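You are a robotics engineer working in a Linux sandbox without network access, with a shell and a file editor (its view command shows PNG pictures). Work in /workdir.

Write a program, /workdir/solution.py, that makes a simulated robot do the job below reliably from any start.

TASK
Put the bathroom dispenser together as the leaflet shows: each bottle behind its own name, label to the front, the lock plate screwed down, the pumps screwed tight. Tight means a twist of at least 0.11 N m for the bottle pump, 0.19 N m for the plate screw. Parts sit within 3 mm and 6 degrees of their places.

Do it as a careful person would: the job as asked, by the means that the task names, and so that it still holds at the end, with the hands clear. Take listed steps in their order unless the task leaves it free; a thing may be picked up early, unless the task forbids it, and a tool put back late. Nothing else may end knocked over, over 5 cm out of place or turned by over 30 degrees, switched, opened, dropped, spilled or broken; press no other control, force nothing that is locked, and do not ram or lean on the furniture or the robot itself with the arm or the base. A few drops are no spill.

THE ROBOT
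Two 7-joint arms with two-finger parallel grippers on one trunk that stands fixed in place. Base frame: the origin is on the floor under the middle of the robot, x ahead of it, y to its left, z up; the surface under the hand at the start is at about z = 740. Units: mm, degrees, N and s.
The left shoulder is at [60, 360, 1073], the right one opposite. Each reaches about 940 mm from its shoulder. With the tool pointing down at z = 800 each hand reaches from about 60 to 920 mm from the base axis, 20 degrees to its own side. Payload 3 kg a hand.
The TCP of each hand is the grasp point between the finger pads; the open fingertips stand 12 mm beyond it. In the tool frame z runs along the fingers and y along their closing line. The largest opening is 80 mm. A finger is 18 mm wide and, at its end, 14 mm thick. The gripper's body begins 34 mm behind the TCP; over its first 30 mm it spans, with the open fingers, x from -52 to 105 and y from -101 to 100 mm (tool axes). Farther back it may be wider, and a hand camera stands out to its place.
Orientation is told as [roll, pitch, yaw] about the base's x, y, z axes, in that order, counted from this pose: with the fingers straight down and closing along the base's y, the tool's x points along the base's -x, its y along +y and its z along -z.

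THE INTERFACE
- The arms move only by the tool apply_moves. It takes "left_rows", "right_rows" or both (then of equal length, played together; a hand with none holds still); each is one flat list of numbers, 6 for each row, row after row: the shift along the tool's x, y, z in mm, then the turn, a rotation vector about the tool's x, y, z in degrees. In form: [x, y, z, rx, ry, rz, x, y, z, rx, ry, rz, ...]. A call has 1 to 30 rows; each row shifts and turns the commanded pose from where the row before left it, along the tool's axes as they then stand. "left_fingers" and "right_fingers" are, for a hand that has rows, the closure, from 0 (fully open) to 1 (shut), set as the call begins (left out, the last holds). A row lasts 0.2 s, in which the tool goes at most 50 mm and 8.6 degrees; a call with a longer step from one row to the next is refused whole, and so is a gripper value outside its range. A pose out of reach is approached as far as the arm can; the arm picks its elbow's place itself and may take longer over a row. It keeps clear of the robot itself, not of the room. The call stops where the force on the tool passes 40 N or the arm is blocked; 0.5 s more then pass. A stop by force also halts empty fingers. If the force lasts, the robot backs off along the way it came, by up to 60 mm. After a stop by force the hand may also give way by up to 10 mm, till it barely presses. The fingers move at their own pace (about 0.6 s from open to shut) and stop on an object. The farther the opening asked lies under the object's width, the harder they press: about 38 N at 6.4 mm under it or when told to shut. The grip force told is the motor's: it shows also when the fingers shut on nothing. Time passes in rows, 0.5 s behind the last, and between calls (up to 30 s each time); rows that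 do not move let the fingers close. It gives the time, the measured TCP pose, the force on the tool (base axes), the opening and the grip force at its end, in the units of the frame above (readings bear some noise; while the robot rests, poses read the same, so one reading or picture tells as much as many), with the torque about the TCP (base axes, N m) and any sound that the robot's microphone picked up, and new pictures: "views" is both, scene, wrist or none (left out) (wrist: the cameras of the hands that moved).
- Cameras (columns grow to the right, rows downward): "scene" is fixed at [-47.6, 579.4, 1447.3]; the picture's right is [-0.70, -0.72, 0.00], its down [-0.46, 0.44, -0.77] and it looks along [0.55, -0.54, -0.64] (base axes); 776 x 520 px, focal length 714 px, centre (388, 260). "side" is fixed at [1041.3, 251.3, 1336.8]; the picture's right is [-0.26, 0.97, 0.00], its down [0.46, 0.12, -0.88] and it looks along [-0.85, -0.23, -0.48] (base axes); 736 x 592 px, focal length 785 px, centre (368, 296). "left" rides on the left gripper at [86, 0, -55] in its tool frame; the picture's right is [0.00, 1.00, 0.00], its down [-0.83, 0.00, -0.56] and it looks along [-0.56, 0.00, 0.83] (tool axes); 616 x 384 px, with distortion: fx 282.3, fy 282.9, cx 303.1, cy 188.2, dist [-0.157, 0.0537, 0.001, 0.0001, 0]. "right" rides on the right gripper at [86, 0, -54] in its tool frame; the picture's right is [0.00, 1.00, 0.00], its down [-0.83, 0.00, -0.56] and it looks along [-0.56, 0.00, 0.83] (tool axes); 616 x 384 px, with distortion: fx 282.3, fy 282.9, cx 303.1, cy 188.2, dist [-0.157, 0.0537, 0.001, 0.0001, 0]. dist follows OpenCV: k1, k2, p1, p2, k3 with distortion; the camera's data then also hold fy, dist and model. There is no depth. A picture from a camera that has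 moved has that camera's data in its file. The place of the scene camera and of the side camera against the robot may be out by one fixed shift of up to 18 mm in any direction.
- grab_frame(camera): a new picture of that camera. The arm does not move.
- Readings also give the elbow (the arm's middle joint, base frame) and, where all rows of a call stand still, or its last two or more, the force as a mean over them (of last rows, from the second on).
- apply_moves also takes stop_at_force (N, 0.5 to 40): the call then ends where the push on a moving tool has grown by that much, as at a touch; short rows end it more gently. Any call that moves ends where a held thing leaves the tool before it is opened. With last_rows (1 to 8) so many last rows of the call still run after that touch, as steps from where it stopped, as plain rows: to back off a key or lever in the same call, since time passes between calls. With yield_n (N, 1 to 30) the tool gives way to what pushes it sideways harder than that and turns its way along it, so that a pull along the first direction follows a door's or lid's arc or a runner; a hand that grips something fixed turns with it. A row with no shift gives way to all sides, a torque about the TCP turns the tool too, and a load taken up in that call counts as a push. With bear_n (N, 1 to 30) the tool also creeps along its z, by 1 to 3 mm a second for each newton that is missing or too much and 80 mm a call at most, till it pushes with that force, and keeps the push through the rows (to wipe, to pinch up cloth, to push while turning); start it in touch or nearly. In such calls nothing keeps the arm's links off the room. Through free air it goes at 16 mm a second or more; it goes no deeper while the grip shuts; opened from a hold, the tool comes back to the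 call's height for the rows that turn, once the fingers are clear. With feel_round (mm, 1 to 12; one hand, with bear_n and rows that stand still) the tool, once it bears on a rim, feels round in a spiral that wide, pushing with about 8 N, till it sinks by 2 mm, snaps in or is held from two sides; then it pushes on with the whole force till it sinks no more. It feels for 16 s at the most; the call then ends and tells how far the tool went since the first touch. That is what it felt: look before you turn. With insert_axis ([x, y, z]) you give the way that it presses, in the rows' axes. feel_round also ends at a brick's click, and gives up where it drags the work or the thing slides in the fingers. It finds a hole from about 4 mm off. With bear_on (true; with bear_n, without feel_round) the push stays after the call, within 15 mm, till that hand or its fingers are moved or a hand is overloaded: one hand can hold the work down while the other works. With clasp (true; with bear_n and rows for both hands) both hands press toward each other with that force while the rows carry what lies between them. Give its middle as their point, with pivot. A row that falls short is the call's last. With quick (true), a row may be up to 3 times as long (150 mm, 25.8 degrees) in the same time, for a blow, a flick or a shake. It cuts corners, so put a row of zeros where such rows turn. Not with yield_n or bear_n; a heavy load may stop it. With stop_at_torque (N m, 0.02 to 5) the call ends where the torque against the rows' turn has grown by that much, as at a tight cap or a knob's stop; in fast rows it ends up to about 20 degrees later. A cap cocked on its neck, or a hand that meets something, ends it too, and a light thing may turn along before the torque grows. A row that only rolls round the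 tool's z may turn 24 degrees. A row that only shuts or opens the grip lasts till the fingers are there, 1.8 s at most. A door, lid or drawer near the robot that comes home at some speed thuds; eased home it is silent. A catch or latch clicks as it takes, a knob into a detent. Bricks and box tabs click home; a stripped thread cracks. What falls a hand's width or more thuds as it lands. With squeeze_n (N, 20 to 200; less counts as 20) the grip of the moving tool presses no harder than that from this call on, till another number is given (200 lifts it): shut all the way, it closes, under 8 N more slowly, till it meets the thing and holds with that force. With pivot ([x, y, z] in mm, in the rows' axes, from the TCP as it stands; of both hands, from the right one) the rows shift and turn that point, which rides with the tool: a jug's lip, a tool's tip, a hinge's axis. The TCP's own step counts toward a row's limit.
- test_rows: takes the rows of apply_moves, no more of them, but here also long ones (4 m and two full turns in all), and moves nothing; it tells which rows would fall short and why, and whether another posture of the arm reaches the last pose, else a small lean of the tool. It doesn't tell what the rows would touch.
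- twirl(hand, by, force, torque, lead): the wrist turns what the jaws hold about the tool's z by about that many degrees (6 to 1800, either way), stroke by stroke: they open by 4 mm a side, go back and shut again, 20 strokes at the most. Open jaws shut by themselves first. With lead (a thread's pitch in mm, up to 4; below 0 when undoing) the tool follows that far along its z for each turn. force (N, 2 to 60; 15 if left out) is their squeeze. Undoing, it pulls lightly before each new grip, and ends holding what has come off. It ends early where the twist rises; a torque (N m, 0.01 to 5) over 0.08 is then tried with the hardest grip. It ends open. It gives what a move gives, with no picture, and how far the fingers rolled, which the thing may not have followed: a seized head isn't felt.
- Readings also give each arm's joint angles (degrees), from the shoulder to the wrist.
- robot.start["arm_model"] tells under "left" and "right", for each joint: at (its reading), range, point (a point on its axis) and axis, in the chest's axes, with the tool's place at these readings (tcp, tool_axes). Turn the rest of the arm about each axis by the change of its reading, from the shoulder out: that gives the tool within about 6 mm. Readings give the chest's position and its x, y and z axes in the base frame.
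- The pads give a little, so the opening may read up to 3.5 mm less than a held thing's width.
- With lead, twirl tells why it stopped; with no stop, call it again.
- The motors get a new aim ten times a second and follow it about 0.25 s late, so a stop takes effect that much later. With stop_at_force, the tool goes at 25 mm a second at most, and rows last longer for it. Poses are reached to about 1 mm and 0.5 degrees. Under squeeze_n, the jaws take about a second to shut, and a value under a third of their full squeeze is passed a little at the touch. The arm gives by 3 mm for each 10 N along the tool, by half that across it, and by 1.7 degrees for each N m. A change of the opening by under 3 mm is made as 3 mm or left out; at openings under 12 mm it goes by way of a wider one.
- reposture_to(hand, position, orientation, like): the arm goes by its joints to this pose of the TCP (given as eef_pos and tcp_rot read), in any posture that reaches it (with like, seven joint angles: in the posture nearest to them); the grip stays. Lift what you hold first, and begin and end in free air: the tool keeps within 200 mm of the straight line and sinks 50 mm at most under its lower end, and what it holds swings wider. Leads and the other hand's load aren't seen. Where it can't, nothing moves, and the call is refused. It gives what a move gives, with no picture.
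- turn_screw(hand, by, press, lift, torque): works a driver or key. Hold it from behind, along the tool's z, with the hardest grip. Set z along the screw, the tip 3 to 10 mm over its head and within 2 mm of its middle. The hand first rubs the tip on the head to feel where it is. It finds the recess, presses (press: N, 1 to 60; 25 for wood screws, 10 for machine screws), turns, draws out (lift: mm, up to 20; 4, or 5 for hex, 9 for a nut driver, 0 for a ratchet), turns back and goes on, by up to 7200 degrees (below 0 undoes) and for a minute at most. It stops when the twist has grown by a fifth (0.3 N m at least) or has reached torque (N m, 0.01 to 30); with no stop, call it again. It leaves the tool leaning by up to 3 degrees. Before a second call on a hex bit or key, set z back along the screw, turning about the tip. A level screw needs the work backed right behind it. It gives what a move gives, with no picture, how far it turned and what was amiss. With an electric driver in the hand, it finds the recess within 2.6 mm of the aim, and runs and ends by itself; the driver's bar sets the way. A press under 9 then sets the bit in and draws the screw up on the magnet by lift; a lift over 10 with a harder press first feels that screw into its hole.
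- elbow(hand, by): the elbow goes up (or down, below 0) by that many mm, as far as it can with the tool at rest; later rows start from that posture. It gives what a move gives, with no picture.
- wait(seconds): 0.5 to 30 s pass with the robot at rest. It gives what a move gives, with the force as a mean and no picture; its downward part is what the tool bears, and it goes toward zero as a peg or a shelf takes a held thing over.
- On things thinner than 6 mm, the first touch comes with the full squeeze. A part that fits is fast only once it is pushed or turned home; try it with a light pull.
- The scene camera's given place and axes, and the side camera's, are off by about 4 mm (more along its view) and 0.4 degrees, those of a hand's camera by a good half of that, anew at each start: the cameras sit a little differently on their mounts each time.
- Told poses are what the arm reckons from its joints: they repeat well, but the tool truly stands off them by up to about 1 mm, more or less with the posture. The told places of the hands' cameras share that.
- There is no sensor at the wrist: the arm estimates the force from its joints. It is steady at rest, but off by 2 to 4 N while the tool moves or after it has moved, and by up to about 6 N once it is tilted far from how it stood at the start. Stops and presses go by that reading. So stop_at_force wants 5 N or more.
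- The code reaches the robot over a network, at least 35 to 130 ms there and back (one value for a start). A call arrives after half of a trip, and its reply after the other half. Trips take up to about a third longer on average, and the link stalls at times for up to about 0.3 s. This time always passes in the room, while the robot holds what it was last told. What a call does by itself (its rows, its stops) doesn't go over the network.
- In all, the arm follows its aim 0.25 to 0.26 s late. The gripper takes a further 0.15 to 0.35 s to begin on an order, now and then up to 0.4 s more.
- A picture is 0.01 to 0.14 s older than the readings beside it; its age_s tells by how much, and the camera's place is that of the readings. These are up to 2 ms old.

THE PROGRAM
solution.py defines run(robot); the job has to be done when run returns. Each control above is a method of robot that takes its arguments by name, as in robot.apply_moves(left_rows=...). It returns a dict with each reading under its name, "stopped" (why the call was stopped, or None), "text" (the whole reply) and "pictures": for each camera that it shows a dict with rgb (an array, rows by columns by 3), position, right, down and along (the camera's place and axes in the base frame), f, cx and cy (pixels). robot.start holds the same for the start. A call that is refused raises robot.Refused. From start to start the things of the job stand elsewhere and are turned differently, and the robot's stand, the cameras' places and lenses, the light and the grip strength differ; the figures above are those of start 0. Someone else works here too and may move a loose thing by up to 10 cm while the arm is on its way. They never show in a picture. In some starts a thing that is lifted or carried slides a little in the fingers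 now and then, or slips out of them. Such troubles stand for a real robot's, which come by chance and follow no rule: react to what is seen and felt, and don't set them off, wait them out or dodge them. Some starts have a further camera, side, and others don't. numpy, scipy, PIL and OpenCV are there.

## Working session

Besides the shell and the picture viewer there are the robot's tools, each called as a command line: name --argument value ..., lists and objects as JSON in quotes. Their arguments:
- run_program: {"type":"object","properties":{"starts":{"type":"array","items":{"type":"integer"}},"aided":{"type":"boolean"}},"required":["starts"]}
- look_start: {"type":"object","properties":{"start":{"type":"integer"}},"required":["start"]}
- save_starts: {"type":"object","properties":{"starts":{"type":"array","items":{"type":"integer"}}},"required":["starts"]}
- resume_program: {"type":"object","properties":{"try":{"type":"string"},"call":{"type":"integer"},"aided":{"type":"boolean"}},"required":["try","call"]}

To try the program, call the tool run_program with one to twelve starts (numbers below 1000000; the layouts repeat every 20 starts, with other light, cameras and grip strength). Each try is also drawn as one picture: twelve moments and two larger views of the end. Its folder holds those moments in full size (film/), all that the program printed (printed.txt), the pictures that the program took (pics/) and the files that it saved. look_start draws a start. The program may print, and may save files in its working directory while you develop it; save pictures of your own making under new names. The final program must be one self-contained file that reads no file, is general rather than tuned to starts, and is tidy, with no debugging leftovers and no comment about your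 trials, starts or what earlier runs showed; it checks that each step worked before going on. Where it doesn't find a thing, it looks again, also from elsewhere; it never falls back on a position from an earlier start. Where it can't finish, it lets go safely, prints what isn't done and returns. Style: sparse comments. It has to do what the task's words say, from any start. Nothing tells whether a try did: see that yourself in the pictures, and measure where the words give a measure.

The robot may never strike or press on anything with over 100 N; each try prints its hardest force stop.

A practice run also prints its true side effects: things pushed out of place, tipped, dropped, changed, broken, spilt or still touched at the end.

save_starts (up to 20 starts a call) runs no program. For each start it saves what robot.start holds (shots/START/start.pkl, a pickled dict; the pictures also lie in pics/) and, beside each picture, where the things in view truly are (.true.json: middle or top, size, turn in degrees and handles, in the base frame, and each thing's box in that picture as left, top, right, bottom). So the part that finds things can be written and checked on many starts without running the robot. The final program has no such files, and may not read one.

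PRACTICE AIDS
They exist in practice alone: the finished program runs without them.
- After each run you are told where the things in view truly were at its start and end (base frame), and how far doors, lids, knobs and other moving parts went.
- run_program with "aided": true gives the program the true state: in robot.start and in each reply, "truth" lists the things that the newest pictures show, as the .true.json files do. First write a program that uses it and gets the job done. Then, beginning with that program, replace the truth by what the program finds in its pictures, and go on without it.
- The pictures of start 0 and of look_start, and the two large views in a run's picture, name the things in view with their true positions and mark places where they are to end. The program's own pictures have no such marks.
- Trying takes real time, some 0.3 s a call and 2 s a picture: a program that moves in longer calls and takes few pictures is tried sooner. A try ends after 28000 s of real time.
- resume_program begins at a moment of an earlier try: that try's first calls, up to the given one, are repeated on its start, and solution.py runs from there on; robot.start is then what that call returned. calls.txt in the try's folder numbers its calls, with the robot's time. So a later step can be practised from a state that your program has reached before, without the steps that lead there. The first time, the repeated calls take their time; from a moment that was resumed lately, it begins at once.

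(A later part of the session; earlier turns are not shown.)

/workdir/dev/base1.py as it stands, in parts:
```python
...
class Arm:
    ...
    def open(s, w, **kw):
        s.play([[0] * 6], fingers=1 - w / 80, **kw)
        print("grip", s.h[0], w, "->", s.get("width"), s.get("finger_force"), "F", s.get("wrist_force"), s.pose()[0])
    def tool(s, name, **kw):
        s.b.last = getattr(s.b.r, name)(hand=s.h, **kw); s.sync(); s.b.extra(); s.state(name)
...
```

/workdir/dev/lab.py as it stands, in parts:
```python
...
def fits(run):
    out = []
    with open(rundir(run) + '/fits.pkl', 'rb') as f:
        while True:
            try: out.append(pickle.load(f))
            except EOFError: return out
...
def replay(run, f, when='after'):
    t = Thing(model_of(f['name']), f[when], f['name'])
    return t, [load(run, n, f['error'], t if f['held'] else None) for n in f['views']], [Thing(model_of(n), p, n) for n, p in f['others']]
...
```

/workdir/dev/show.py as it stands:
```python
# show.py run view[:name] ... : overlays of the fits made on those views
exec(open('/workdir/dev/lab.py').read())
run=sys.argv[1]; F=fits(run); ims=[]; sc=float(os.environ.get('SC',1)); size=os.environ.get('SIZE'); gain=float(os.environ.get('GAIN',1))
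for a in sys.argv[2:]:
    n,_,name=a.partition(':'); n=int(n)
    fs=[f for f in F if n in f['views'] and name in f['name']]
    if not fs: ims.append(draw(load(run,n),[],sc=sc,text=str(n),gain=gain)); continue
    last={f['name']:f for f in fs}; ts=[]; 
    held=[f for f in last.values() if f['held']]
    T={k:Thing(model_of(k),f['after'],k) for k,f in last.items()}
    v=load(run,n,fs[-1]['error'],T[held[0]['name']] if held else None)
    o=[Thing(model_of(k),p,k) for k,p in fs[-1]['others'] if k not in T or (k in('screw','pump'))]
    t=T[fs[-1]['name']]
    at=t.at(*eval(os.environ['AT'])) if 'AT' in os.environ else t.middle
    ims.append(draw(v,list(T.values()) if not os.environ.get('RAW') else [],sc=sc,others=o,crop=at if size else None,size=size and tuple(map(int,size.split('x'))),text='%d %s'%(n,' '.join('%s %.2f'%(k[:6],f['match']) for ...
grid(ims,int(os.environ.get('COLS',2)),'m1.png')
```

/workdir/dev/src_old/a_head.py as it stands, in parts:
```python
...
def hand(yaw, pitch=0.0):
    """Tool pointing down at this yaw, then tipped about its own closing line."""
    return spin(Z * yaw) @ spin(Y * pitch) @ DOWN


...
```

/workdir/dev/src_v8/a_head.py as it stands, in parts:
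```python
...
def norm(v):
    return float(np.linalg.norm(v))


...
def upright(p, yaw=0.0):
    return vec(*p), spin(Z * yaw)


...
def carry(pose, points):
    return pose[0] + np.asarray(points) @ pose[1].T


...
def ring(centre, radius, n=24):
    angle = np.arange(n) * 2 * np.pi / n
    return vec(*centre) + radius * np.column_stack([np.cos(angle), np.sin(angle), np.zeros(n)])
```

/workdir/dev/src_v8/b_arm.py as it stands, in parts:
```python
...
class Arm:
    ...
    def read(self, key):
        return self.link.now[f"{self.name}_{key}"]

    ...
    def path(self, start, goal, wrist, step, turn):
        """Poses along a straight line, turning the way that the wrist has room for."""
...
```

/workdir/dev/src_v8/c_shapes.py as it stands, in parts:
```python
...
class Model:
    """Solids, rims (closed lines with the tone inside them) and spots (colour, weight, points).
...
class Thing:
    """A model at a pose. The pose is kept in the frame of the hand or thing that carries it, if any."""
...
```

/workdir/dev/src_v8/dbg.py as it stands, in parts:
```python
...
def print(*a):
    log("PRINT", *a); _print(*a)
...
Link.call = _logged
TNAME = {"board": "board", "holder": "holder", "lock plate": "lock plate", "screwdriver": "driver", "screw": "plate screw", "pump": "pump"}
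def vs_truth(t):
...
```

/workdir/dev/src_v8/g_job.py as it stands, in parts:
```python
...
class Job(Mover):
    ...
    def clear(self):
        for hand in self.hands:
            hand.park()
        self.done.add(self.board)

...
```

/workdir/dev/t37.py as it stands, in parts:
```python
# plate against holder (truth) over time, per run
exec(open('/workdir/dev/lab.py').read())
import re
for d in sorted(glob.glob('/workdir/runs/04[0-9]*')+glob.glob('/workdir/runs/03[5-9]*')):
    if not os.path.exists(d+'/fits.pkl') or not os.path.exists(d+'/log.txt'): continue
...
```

View /workdir/viz/m1.png

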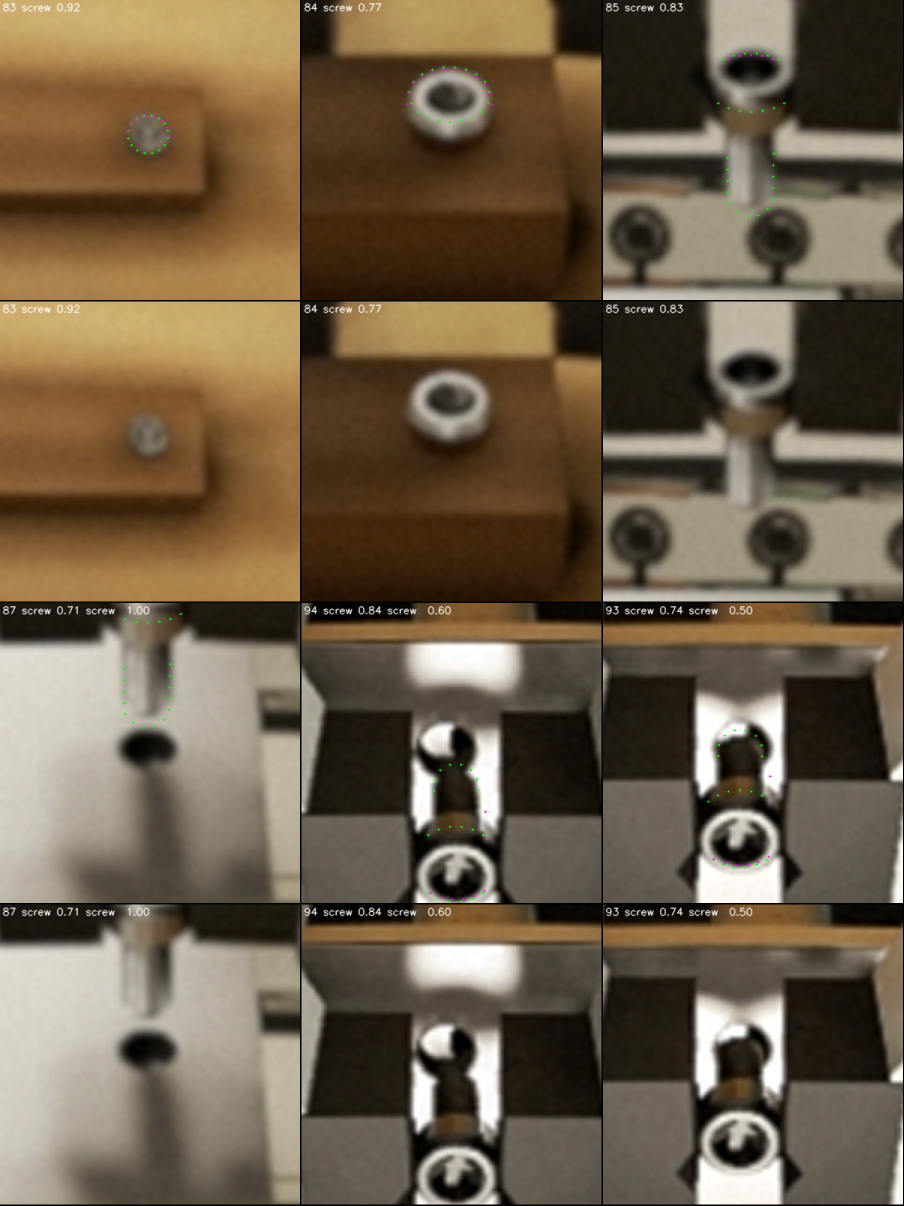

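```bash
cd /workdir; cat > dev/t38.py <<'E'
# screw edge fits against truth, for model variants
exec(open('/workdir/dev/lab.py').read())
cases=[]
for d in sorted(glob.glob('/workdir/runs/04[0-4]*')+glob.glob('/workdir/runs/03[5-9]*')):
    if not os.path.exists(d+'/fits.pkl'): continue
    run=os.path.basename(d); seen=set()
    for f in fits(run):
        if f['name']=='screw' and len(f['views'])==1 and f['before'][1][2,2]>0.95 and f['views'][0] not in seen:
            T=[q for q in f['truth'] if 'plate screw' in q['name'] and norm(vec(*q['centre'])-carry(f['before'],SCREW.middle))<7 and q['tilt']<15]
            if T: seen.add(f['views'][0]); cases.append((run,f,T[0]))
def variant(k):
    solids=SCREW.solids; rims=[(ring((0,0,0),4.3),STEEL)]
    if k>=1: rims=rims+[(ring((0,0,0),2.85),-1)]
    if k==2: rims=rims[1:]
    if k==3: rims=rims[1:]*2
    return Model(solids,rims=rims,spots=SCREW.spots,spacing=2.0)
V=[variant(k) for k in range(4)]
res={}
for run,f,T in cases:
    t,views,others=replay(run,f,'before'); v=views[0]; tool=v.hand.pose
    dist=norm(t.p-v.eye[0]); kind=('cross' if tool[1][2,2]>-0.5 else 'held') if f['held'] else ('far' if dist>150 else 'near')+('_post' if t.p[2]>860 else '_block')
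    for k,m in enumerate(V):
        t.model=m; t.pose=(vec(*T['centre'])+f['before'][1][:,2]*8+np.random.default_rng(len(res.get((kind,k),[]))).normal(0,.7,3)*(1,1,0),f['before'][1])
        play=vec(0.5,0.2,2,0,0,0) if kind=='cross' else vec(2,.2,.3,0,0,0) if f['held'] else ROUND
        mt=fit(t,views,others,play,tool[1] if f['held'] else LEVEL)
        res.setdefault((kind,k),[]).append([*(tool[1].T@(t.middle-T['centre'])),mt])
for (kind,k),r in sorted(res.items()):
    r=np.array(r); print(kind,k,len(r),'mean',r.mean(0),'sd',r.std(0),'max',np.abs(r[:,:3]-r[:,:3].mean(0)).max(0),'m10 %.2f'%np.percentile(r[:,3],10))
E
python3 dev/t38.py; grep -h -A3 "screw hole m" runs/04[0-4]*/log.txt | grep "lower ->" | awk '{printf "%s ", $4}'
```

```text
cross 0 36 mean [-0.09  0.03 -1.05  0.71] sd [0.08 0.67 1.15 0.09] max [0.2  1.35 2.11] m10 0.61
cross 1 36 mean [-0.07  0.02 -0.54  0.65] sd [0.07 0.64 0.97 0.08] max [0.18 1.29 1.85] m10 0.56
cross 2 36 mean [-0.04  0.02 -0.26  0.65] sd [0.06 0.64 0.83 0.12] max [0.17 1.46 1.75] m10 0.51
cross 3 36 mean [-0.05 -0.01 -0.06  0.72] sd [0.07 0.6  0.8  0.14] max [0.2  1.48 1.58] m10 0.54
far_block 0 40 mean [0.46 0.   0.04 0.91] sd [0.62 0.44 0.19 0.11] max [2.03 1.02 0.67] m10 0.72
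far_block 1 40 mean [ 0.47 -0.03  0.04  0.76] sd [0.62 0.51 0.2  0.16] max [1.91 1.1  0.63] m10 0.57
far_block 2 40 mean [ 0.68 -0.12  0.08  0.65] sd [0.93 0.98 0.23 0.21] max [3.33 3.27 0.66] m10 0.42
far_block 3 40 mean [ 0.63 -0.18 -0.04  0.62] sd [1.71 1.67 0.47 0.24] max [5.94 4.79 1.63] m10 0.33
far_post 0 51 mean [ 0.73 -0.14  0.01  0.74] sd [0.97 0.49 0.05 0.18] max [3.04 1.34 0.24] m10 0.49
far_post 1 51 mean [ 0.5  -0.18  0.    0.61] sd [0.9  0.51 0.03 0.11] max [2.73 1.38 0.16] m10 0.45
far_post 2 51 mean [ 0.3  -0.2   0.    0.69] sd [1.12 0.63 0.02 0.14] max [2.92 1.52 0.1 ] m10 0.51
far_post 3 51 mean [ 0.04 -0.23 -0.    0.69] sd [1.08 0.66 0.02 0.15] max [3.02 1.71 0.08] m10 0.55
held 0 74 mean [ 0.7  -0.05  0.03  0.76] sd [0.88 0.68 0.03 0.1 ] max [2.25 2.05 0.08] m10 0.62
held 1 74 mean [ 0.04 -0.06  0.02  0.73] sd [0.92 0.67 0.03 0.11] max [2.7  2.01 0.09] m10 0.59
held 2 74 mean [-0.19 -0.07  0.    0.77] sd [0.76 0.66 0.03 0.13] max [2.   2.06 0.07] m10 0.59
held 3 74 mean [-0.37 -0.08  0.01  0.8 ] sd [0.68 0.65 0.03 0.13] max [1.84 2.14 0.08] m10 0.60
near_block 0 20 mean [ 0.19 -0.05  0.    0.74] sd [0.93 0.37 0.01 0.06] max [1.91 0.91 0.04] m10 0.67
near_block 1 20 mean [-0.26 -0.07  0.    0.82] sd [0.59 0.38 0.01 0.04] max [1.27 0.94 0.04] m10 0.77
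near_block 2 20 mean [-0.24 -0.09  0.    0.91] sd [0.54 0.38 0.01 0.04] max [1.23 0.94 0.03] m10 0.86
near_block 3 20 mean [-0.24 -0.09  0.    0.93] sd [0.54 0.38 0.01 0.05] max [1.24 0.96 0.03] m10 0.88
near_post 0 10 mean [ 0.28 -0.35 -0.    0.72] sd [1.06 0.57 0.01 0.11] max [2.34 1.45 0.01] m10 0.60
near_post 1 10 mean [-0.32 -0.32  0.    0.7 ] sd [0.63 0.46 0.   0.13] max [1.08 1.05 0.01] m10 0.58
near_post 2 10 mean [-0.53 -0.33  0.    0.81] sd [0.67 0.41 0.   0.09] max [1.12 0.84 0.01] m10 0.72
near_post 3 10 mean [-0.58 -0.34  0.    0.83] sd [0.69 0.42 0.   0.1 ] max [1.17 0.8  0.01] m10 0.74
```

```bash
cd /workdir; for d in runs/03[5-9]* runs/04[0-4]*; do [ -f $d/log.txt ] && awk -v d=$(basename $d) '/===== put in the/{f=1; printf "\n%s %s:", d, $5} /===== (tighten|put a|put the|seat|lay)/{f=0} f&&/lower ->/{h=($0 ~ /, 8[5-9]\.[0-9], |, 90\.0, -?[0-9]+\.[0-9]\] F/)?"H":"v"; printf " %s%s", h, $4} f&&/first touch/{sub(/.*touch: /,""); printf " feel%s", $0} f&&/proud/{printf " proud%.1f", $2=="proud"?$3:$2} f&&/PRINT/{sub(/.*screw: /,""); printf " !%s", substr($0,1,40)}' $d/log.txt; done | grep -v ':$'
```

```text
035_start42 the: v10.0 feel[-2.5, 2.4, -8.8] v1.0 proud2.4
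035_start42 the: !the lock plate is not where it was. ! 618 PRINT Could not bring the hands int
035_start42 the: v1.4 feel[-0.6, 0.2, 0.0] v1.2 proud1.0
036_start46 the: !the lock plate is not where it was.
036_start46 the: v-2.8 proud0.7
036_start46 the: v4.5 feel[2.6, 3.2, -11.1] v-2.9 proud2.3
038_start49 the: v7.0 feel[-1.2, 3.5, -5.2] v1.8 proud1.1
038_start49 the: !no hand can get at the screw.
038_start49 the: H0.1
038_start49 the: !the screw was not found.
038_start49 the: !the screw was not gripped well.
038_start49 the: !the fingers met something on their way t
038_start49 the: !the screw was not gripped well.
038_start49 the: !the screw was not gripped well.
038_start49 the: !the screw was not gripped well.
038_start49 the: !the screw was not gripped well. !1255 PRINT Not done: put in the left scr
040_start49 left: !the screw is not where it was.
040_start49 the: !the left arm was stopped: stopped in row
040_start49 the: !no hand can get at the screw.
040_start49 the: !no hand can get at the screw.
040_start49 the: !the left arm was stopped: stopped in row
040_start49 the: H-1.1 H5.6 feel[0.3, 4.6, -1.9] H3.6 !the screw does not come to rest in its p ! 887 PRINT Could not take stock: the lef
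040_start49 the: !the left hand can't put the screw in its
040_start49 the: !the left hand can't put the screw in its ! 907 PRINT Not done: put in the left scr
041_start49 left: H-2.4 H-1.0
041_start49 the: v-1.1 proud1.1
042_start47 the: v9.3 feel[-3.0, 2.3, -5.4] v3.8 feel[-2.2, -2.3, -2.2] v1.6 proud1.5
042_start47 the: v2.9 feel[1.1, 1.9, -1.7] v0.7 proud1.1
042_start48 the: v7.6 feel[-2.2, -2.3, -6.8] v0.8 proud0.9
042_start48 the: v6.9 feel[-1.0, 0.7, -7.3] v-0.4 proud0.9
042_start51 the: v7.4 feel[-2.6, -0.6, -2.4] v-0.2 proud1.3
042_start51 the: v7.4 feel[-1.2, 1.2, -5.0] v2.2 proud1.1
043_start50 the: !the screw is not where it was.
043_start50 the: H-2.8 H-0.4
043_start50 the: v-0.6 proud1.1
043_start50 the: !the screw is not where it was.
043_start50 the: H0.7 H0.9
043_start50 the: v8.2 feel[-1.1, 4.5, -7.7] v0.3 proud0.6
044_start35 the: v7.0 feel[-1.9, 0.5, -7.1] v-0.2 proud1.1
044_start35 the: v-1.1 !the screw hole does not show where it sh
044_start35 the: v-0.0 !the screw hole does not show where it sh
044_start35 the: v0.1 !the screw hole does not show where it sh v-0.0
044_start35 the: H-0.2 H-0.1
044_start35 the: v-0.4 proud0.8
044_start37 the: v7.1 feel[-3.1, -0.4, -8.5] v-1.3 proud1.1
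044_start37 the: H-4.2 H0.3
044_start37 the: !the screw is not where it was.
044_start37 the: v-0.9 !the screw does not stay in its hole.
044_start37 the: !no hand can get at the screw.
044_start37 the: !no hand can get at the screw.
044_start37 the: !no hand can get at the screw.
044_start37 the: !no hand can get at the screw.
044_start37 the: !no hand can get at the screw.
044_start37 the: !no hand can get at the screw. !1021 PRINT Not done: put in the left scr
044_start44 the: v7.6 feel[-2.4, 0.0, -6.9] v0.7 proud1.0
044_start44 the: !the left arm was stopped: out of reach.
044_start44 the: H-1.9 H7.2 feel[-1.2, 1.6, -7.2] H0.1
044_start44 the: v0.3 proud0.6
044_start58 the: v-1.2 proud0.7
044_start58 the: v0.5 proud0.6
044_start60 the: !the right arm was stopped: stopped in ro
044_start60 the: v7.0 feel[-2.1, 0.1, -7.6] v-0.3 proud0.6
044_start60 the: v8.1 feel[-2.9, 0.7, -6.6] v1.5 proud0.6
```

```bash
cd /workdir; python3 - <<'E'
s=open('dev/t38.py').read()
s=s[:s.index('def variant')]+'''
V=Model(SCREW.solids,rims=[(ring((0,0,0),4.3),STEEL)]+[(ring((0,0,0),2.85),-1)]*2,spots=SCREW.spots,spacing=2.0)
res={}
for run,f,T in cases:
    t,views,others=replay(run,f,'before'); v=views[0]; tool=v.hand.pose
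    dist=norm(t.p-v.eye[0]); kind=('cross' if tool[1][2,2]>-0.5 else 'held') if f['held'] else ('far' if dist>150 else 'near')+('_post' if t.p[2]>860 else '_block')
    if kind[:3]=='far': continue
    true=vec(*T['centre'])+f['before'][1][:,2]*8
    for rep in range(3):
        start=true+np.random.default_rng(len(res.get((kind,0),[]))).normal(0,1.2,3)*(1,1,0)
        if f['held']:
            v.moving.clear(); start-=tool[1][:,1]*((start-tool[0])@tool[1][:,1])
            top=Thing(HOLE,upright(start)); mt=fit(top,[v],(),vec(4,4,0,0,0,0)); e=top.p-true
        else:
            t.model=V; t.pose=start,f['before'][1]; mt=fit(t,views,others,ROUND); e=t.p-true
        res.setdefault((kind,0),[]).append([*(tool[1].T@e),mt])
        if f['held'] and (mt<0.5 or norm(e)>2.5): print(run,f['views'],kind,'%.2f'%mt,tool[1].T@e, 'start',tool[1].T@(start-true))
for (kind,k),r in sorted(res.items()):
    r=np.array(r); print(kind,k,len(r),'mean',r.mean(0),'sd',r.std(0),'max',np.abs(r[:,:3]-r[:,:3].mean(0)).max(0),'m10 %.2f'%np.percentile(r[:,3],10))
for f in fits('044_start37'):
    if f['name']=='screw' and f['views'] in ([98],[99]):
        t,(v,),o=replay('044_start37',f,'before'); v.moving.clear(); top=Thing(HOLE,upright(t.p)); print('neg %.2f'%fit(top,[v],(),vec(4,4,0,0,0,0)),end=' ')
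'''
open('dev/t39.py','w').write(s)
E
python3 dev/t39.py | tail -32
```

```text
040_start49 [88] cross 0.37 [-0.    0.51 -1.55] start [-0.   -0.15 -1.26]
044_start35 [64] cross 0.00 [ 0.   -0.94  0.43] start [ 0.   -0.94  0.43]
044_start35 [64] cross 0.00 [ 0.01 -0.94  1.26] start [ 0.01 -0.94  1.26]
044_start35 [64] cross 0.00 [ 0.01 -0.94  1.76] start [ 0.01 -0.94  1.76]
044_start35 [67] cross 0.00 [-0.   -0.1  -2.79] start [-0.   -0.1  -2.79]
044_start35 [67] cross 0.00 [ 0.   -0.1   0.22] start [ 0.   -0.1   0.22]
044_start35 [67] cross 0.00 [ 0.   -0.1  -0.23] start [ 0.   -0.1  -0.23]
044_start35 [69] cross 0.00 [-0.   -0.5   0.65] start [-0.   -0.5   0.65]
044_start35 [69] cross 0.00 [ 0.   -0.5  -0.02] start [ 0.   -0.5  -0.02]
044_start35 [69] cross 0.00 [-0.   -0.5  -1.03] start [-0.   -0.5  -1.03]
044_start35 [72] cross 0.00 [-0.   -0.51 -0.41] start [-0.   -0.51 -0.41]
044_start35 [72] cross 0.00 [ 0.   -0.51  1.21] start [ 0.   -0.51  1.21]
044_start35 [72] cross 0.00 [-0.   -0.51 -0.62] start [-0.   -0.51 -0.62]
044_start35 [74] cross 0.00 [ 0.   -0.19  0.03] start [ 0.   -0.19  0.03]
044_start35 [74] cross 0.00 [ 0.   -0.19 -0.94] start [ 0.   -0.19 -0.94]
044_start35 [74] cross 0.00 [-0.   -0.19 -0.25] start [-0.   -0.19 -0.25]
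044_start35 [77] cross 0.00 [ 0.   -0.39 -0.48] start [ 0.   -0.39 -0.48]
044_start35 [77] cross 0.00 [ 0.   -0.39 -2.1 ] start [ 0.   -0.39 -2.1 ]
044_start35 [77] cross 0.00 [-0.   -0.39  0.69] start [-0.   -0.39  0.69]
044_start44 [79] cross 0.58 [-0.15  1.23 -2.57] start [-0.15  0.52 -2.59]
044_start44 [85] held 0.62 [-2.67 -0.49 -0.01] start [-1.52 -0.54 -0.01]
044_start44 [85] held 0.69 [-2.64 -0.52 -0.01] start [-0.74 -0.54 -0.  ]
044_start44 [85] held 0.69 [-2.63 -0.51 -0.01] start [-0.58 -0.54 -0.  ]
044_start44 [86] held 0.62 [-2.54 -0.28 -0.01] start [-0.88 -0.34 -0.  ]
044_start44 [86] held 0.56 [-2.6  -0.29 -0.  ] start [-1.53 -0.34 -0.  ]
044_start44 [87] held 0.62 [-2.45 -0.68 -0.01] start [ 0.34 -0.84 -0.  ]
cross 0 108 mean [-0.   -0.07 -0.24  0.81] sd [0.02 0.47 0.88 0.37] max [0.15 1.3  2.55] m10 0.00
held 0 222 mean [-0.64 -0.08 -0.    0.97] sd [0.72 0.55 0.01 0.09] max [2.04 1.55 0.07] m10 0.90
near_block 0 60 mean [-0.09 -0.05  0.    0.83] sd [1.09 0.47 0.01 0.15] max [5.39 1.97 0.04] m10 0.78
near_post 0 30 mean [-0.52 -0.25  0.    0.72] sd [0.74 0.49 0.   0.12] max [1.76 1.65 0.01] m10 0.62
neg 0.47 neg 0.47 neg 0.47 neg 0.46 neg 0.46 neg 0.46 neg 0.46 
```

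```bash
cd /workdir; RAW=1 SC=3 SIZE=400x400 COLS=3 python3 dev/show.py 044_start35 64:screw 69:screw 77:screw; cp viz/m1.png viz/m2.png; RAW=1 SC=3 SIZE=400x400 COLS=3 python3 dev/show.py 044_start44 79:screw 85:screw 87:screw; python3 -c "
import cv2,numpy as np
a,b=cv2.imread('viz/m2.png'),cv2.imread('viz/m1.png'); cv2.imwrite('viz/m1.png',cv2.resize(np.vstack([a,b]),None,fx=.75,fy=.75,interpolation=cv2.INTER_AREA))"; grep -E "view (6[2-9]|7[0-9]) |v(6[3-9]|7[0-9]) |close_on|PRINT|lower" runs/044_start35/log.txt | awk '$1>600 && $1<800' | cut -c1-160 | head -24
```

```text
 607  view 72 left [ 564.5  130.4 1055.4] [-149.4, -90.0, 59.4] q [   0   11    3  130   92   88 -141] elb [ 202  356 1367]
 607   fit screw      m0.73 v72 [ 564.5  121.9 1052.3] yaw -90.0 tilt 0.0 d [-0.1  0.1  0. ] 0.0 HELD | err  -0.5  -0.1  -0.7 tyaw 161 tilt 1
 613  view 73 right [487.2 -45.9 964.7] [-0.1, -13.9, 30.0] q [  7   1  29 140  -5  26  10] elb [ 132 -310 1388]
 613   fit holder     m1.00 v73 [563.1  -0.2 749.4] yaw 0.0 tilt 0.0 d [-0.  -0.1  0. ] 0.0  | err   0.1  -0.2   1.4 tyaw 0 tilt 0
 619  view 74 left [ 564.8  129.7 1025.6] [-123.6, -90.0, 33.7] q [   0   15    4  129   92   88 -144] elb [ 220  356 1358]
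 619   fit screw      m0.76 v74 [ 564.8  121.2 1022.5] yaw -89.9 tilt 0.0 d [-0.  0.  0.] 0.0 HELD | err  -0.2  -0.8  -0.5 tyaw 161 tilt 1
 624  view 75 left [564.9 130.4 901. ] [-156.6, -90.0, 66.6] q [  -1   32    4  124   92   87 -156] elb [ 297  358 1298]
 628   lower -> 0.1 l [573.2 130.1 895.6] [-146.9, -90.0, 56.9] F [0.3, 0.6, 4.9] Tz -0.03 w 7.8
 633  view 76 left [564.5 129.3 900.7] [-159.2, -90.0, 69.2] q [  -1   32    4  124   92   87 -156] elb [ 297  358 1298]
 633   fit screw hole m0.00 v76 [564.5 121.6 876.4] yaw 0.0 tilt 0.0 d [0. 0. 0.] 0.0  | err  -0.5   0.6 -15.1 tyaw 161 tilt 0
 633 PRINT Could not put in the left screw: the screw hole does not show where it should.
 642  view 77 left [ 564.6  129.7 1055.8] [-127.7, -90.0, 37.8] q [  -2   11    5  130   92   87 -141] elb [ 201  357 1368]
 642   fit screw      m0.71 v77 [ 564.5  121.3 1052.6] yaw -89.9 tilt 0.0 d [-0.   0.1  0. ] 0.0 HELD | err  -0.5   0.3  -1.4 tyaw 161 tilt 0
 649  view 78 right [487.6 -46.3 964.4] [0.1, -14.2, 30.0] q [  6   1  30 140  -4  25  10] elb [ 132 -311 1388]
 649   fit holder     m1.00 v78 [563.   -0.1 749.4] yaw -0.0 tilt 0.0 d [-0.1  0.   0. ] 0.0  | err  -0.0  -0.1   1.4 tyaw 0 tilt 0
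 660   lower -> -0.0 l [432.5 217.  763.4] [0.1, -11.9, -89.7] F [-0.5, -0.1, 1.0] Tz 0.15 w 7.8
 667  view 79 left [433.9 196.8 964.3] [0.0, 17.8, -90.2] q [  2 -11  28 146 -13  53 -53] elb [  68  322 1397]
 693   close_on -> None l [431.5 217.3 764. ] [-0.1, 11.9, 85.8] F [-0.6, 0.0, -0.1] Tz 0.02 w 7.8
 705   lower -> -0.2 l [554.6 131.  895.9] [162.8, 89.8, -107.4] F [0.8, 1.3, 4.6] Tz -0.08 w 7.8
 714   lower -> -0.1 l [563.  131.1 888.8] [159.4, 89.9, -110.9] F [-0.5, -0.5, 4.6] Tz 0.16 w 7.8
 734   close_on -> None l [563.1 122.2 893.9] [0.2, -0.1, -90.2] F [-0.1, -0.7, 0.1] Tz -0.03 w 7.8
 751   lower -> -0.4 l [561.7 123.1 893.8] [0.2, 0.0, -89.9] F [0.3, -0.3, 0.7] Tz 0.02 w 7.8
```

View /workdir/viz/m1.png

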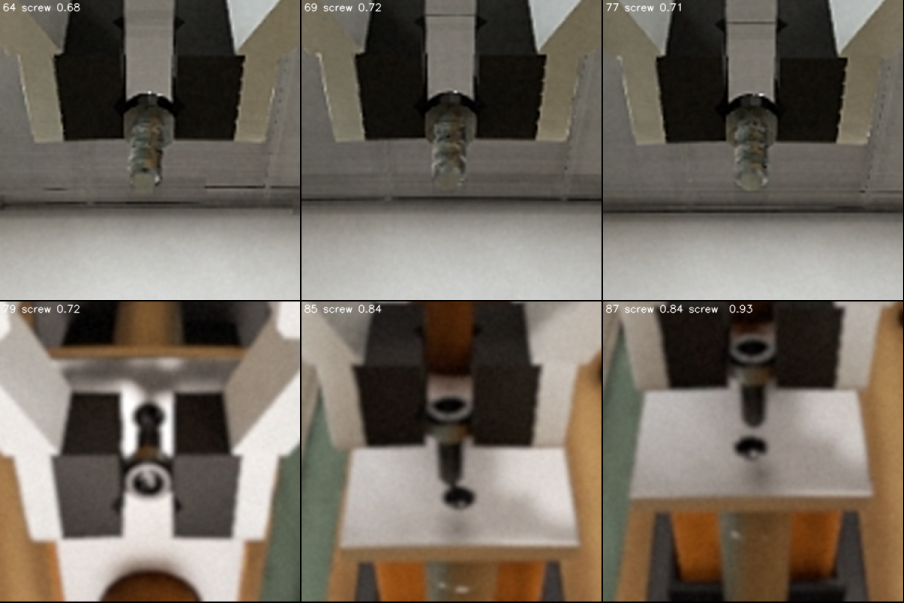

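```bash
cd /workdir; for d in runs/042* runs/044*; do echo -n "$(basename $d): "; grep -E "@ over|===== tighten the (left|right)|fit bit" $d/log.txt | awk '/=====/{printf " |"} /fit bit/{m=$4} /@ over/{s=$0; sub(/.*tip /,"",s); sub(/ Tz.*/,"",s); gsub(/ +/,",",s); gsub(/\[,?/,"",s); gsub(/,?\]/,"",s); printf " %s(%s)", s, m}'; echo; done; cat dev/t34.py
```

```text
042_start47:  | -2.,2.6,181.2(m0.75) | -0.3,2.4,181.1(m0.77)
042_start48:  | -1.3,0.6,178.7(m0.62) | -1.3,0.,178.5(m0.86)
042_start51:  | 0.,-0.4,180.9(m0.75) | -0.1,-0.5,180.9(m0.88)
042_start60: 
044_start35:  | -1.6,0.6,180.9(m0.88) | -2.,0.1,180.8(m0.92)
044_start37: 
044_start44:  | 0.5,-0.3,183.6(m0.62) | -1.1,-0.7,188.2(m0.52) | -1.3,0.6,187.9(m0.89)
044_start58:  | -1.6,3.6,179.4(m0.69) | -1.9,3.4,179.5(m0.62)
044_start60:  | | 0.4,0.6,180.6(m0.55) | 0.1,0.2,180.4(m0.87)
# crops round the bit: run view ...
exec(open('/workdir/dev/lab.py').read())
_mo=model_of
def model_of(n): return BIT if n=='bit' else _mo(n)
ims=[]
for a in sys.argv[1:]:
    run,n=a.split(':'); n=int(n); F=fits(run); f=[f for f in F if f['name']=='bit' and n in f['views']][-1]
    v=load(run,n,f['error']); v.moving.clear(); t=Thing(BIT,f['after'],'bit')
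    for things in ([],[t]): ims.append(draw(v,things,sc=5,crop=t.at(0,0,-18),size=(200,330),text='%d %.2f'%(n,f['match']),gain=1.2))
grid(ims,6,'m1.png')
```

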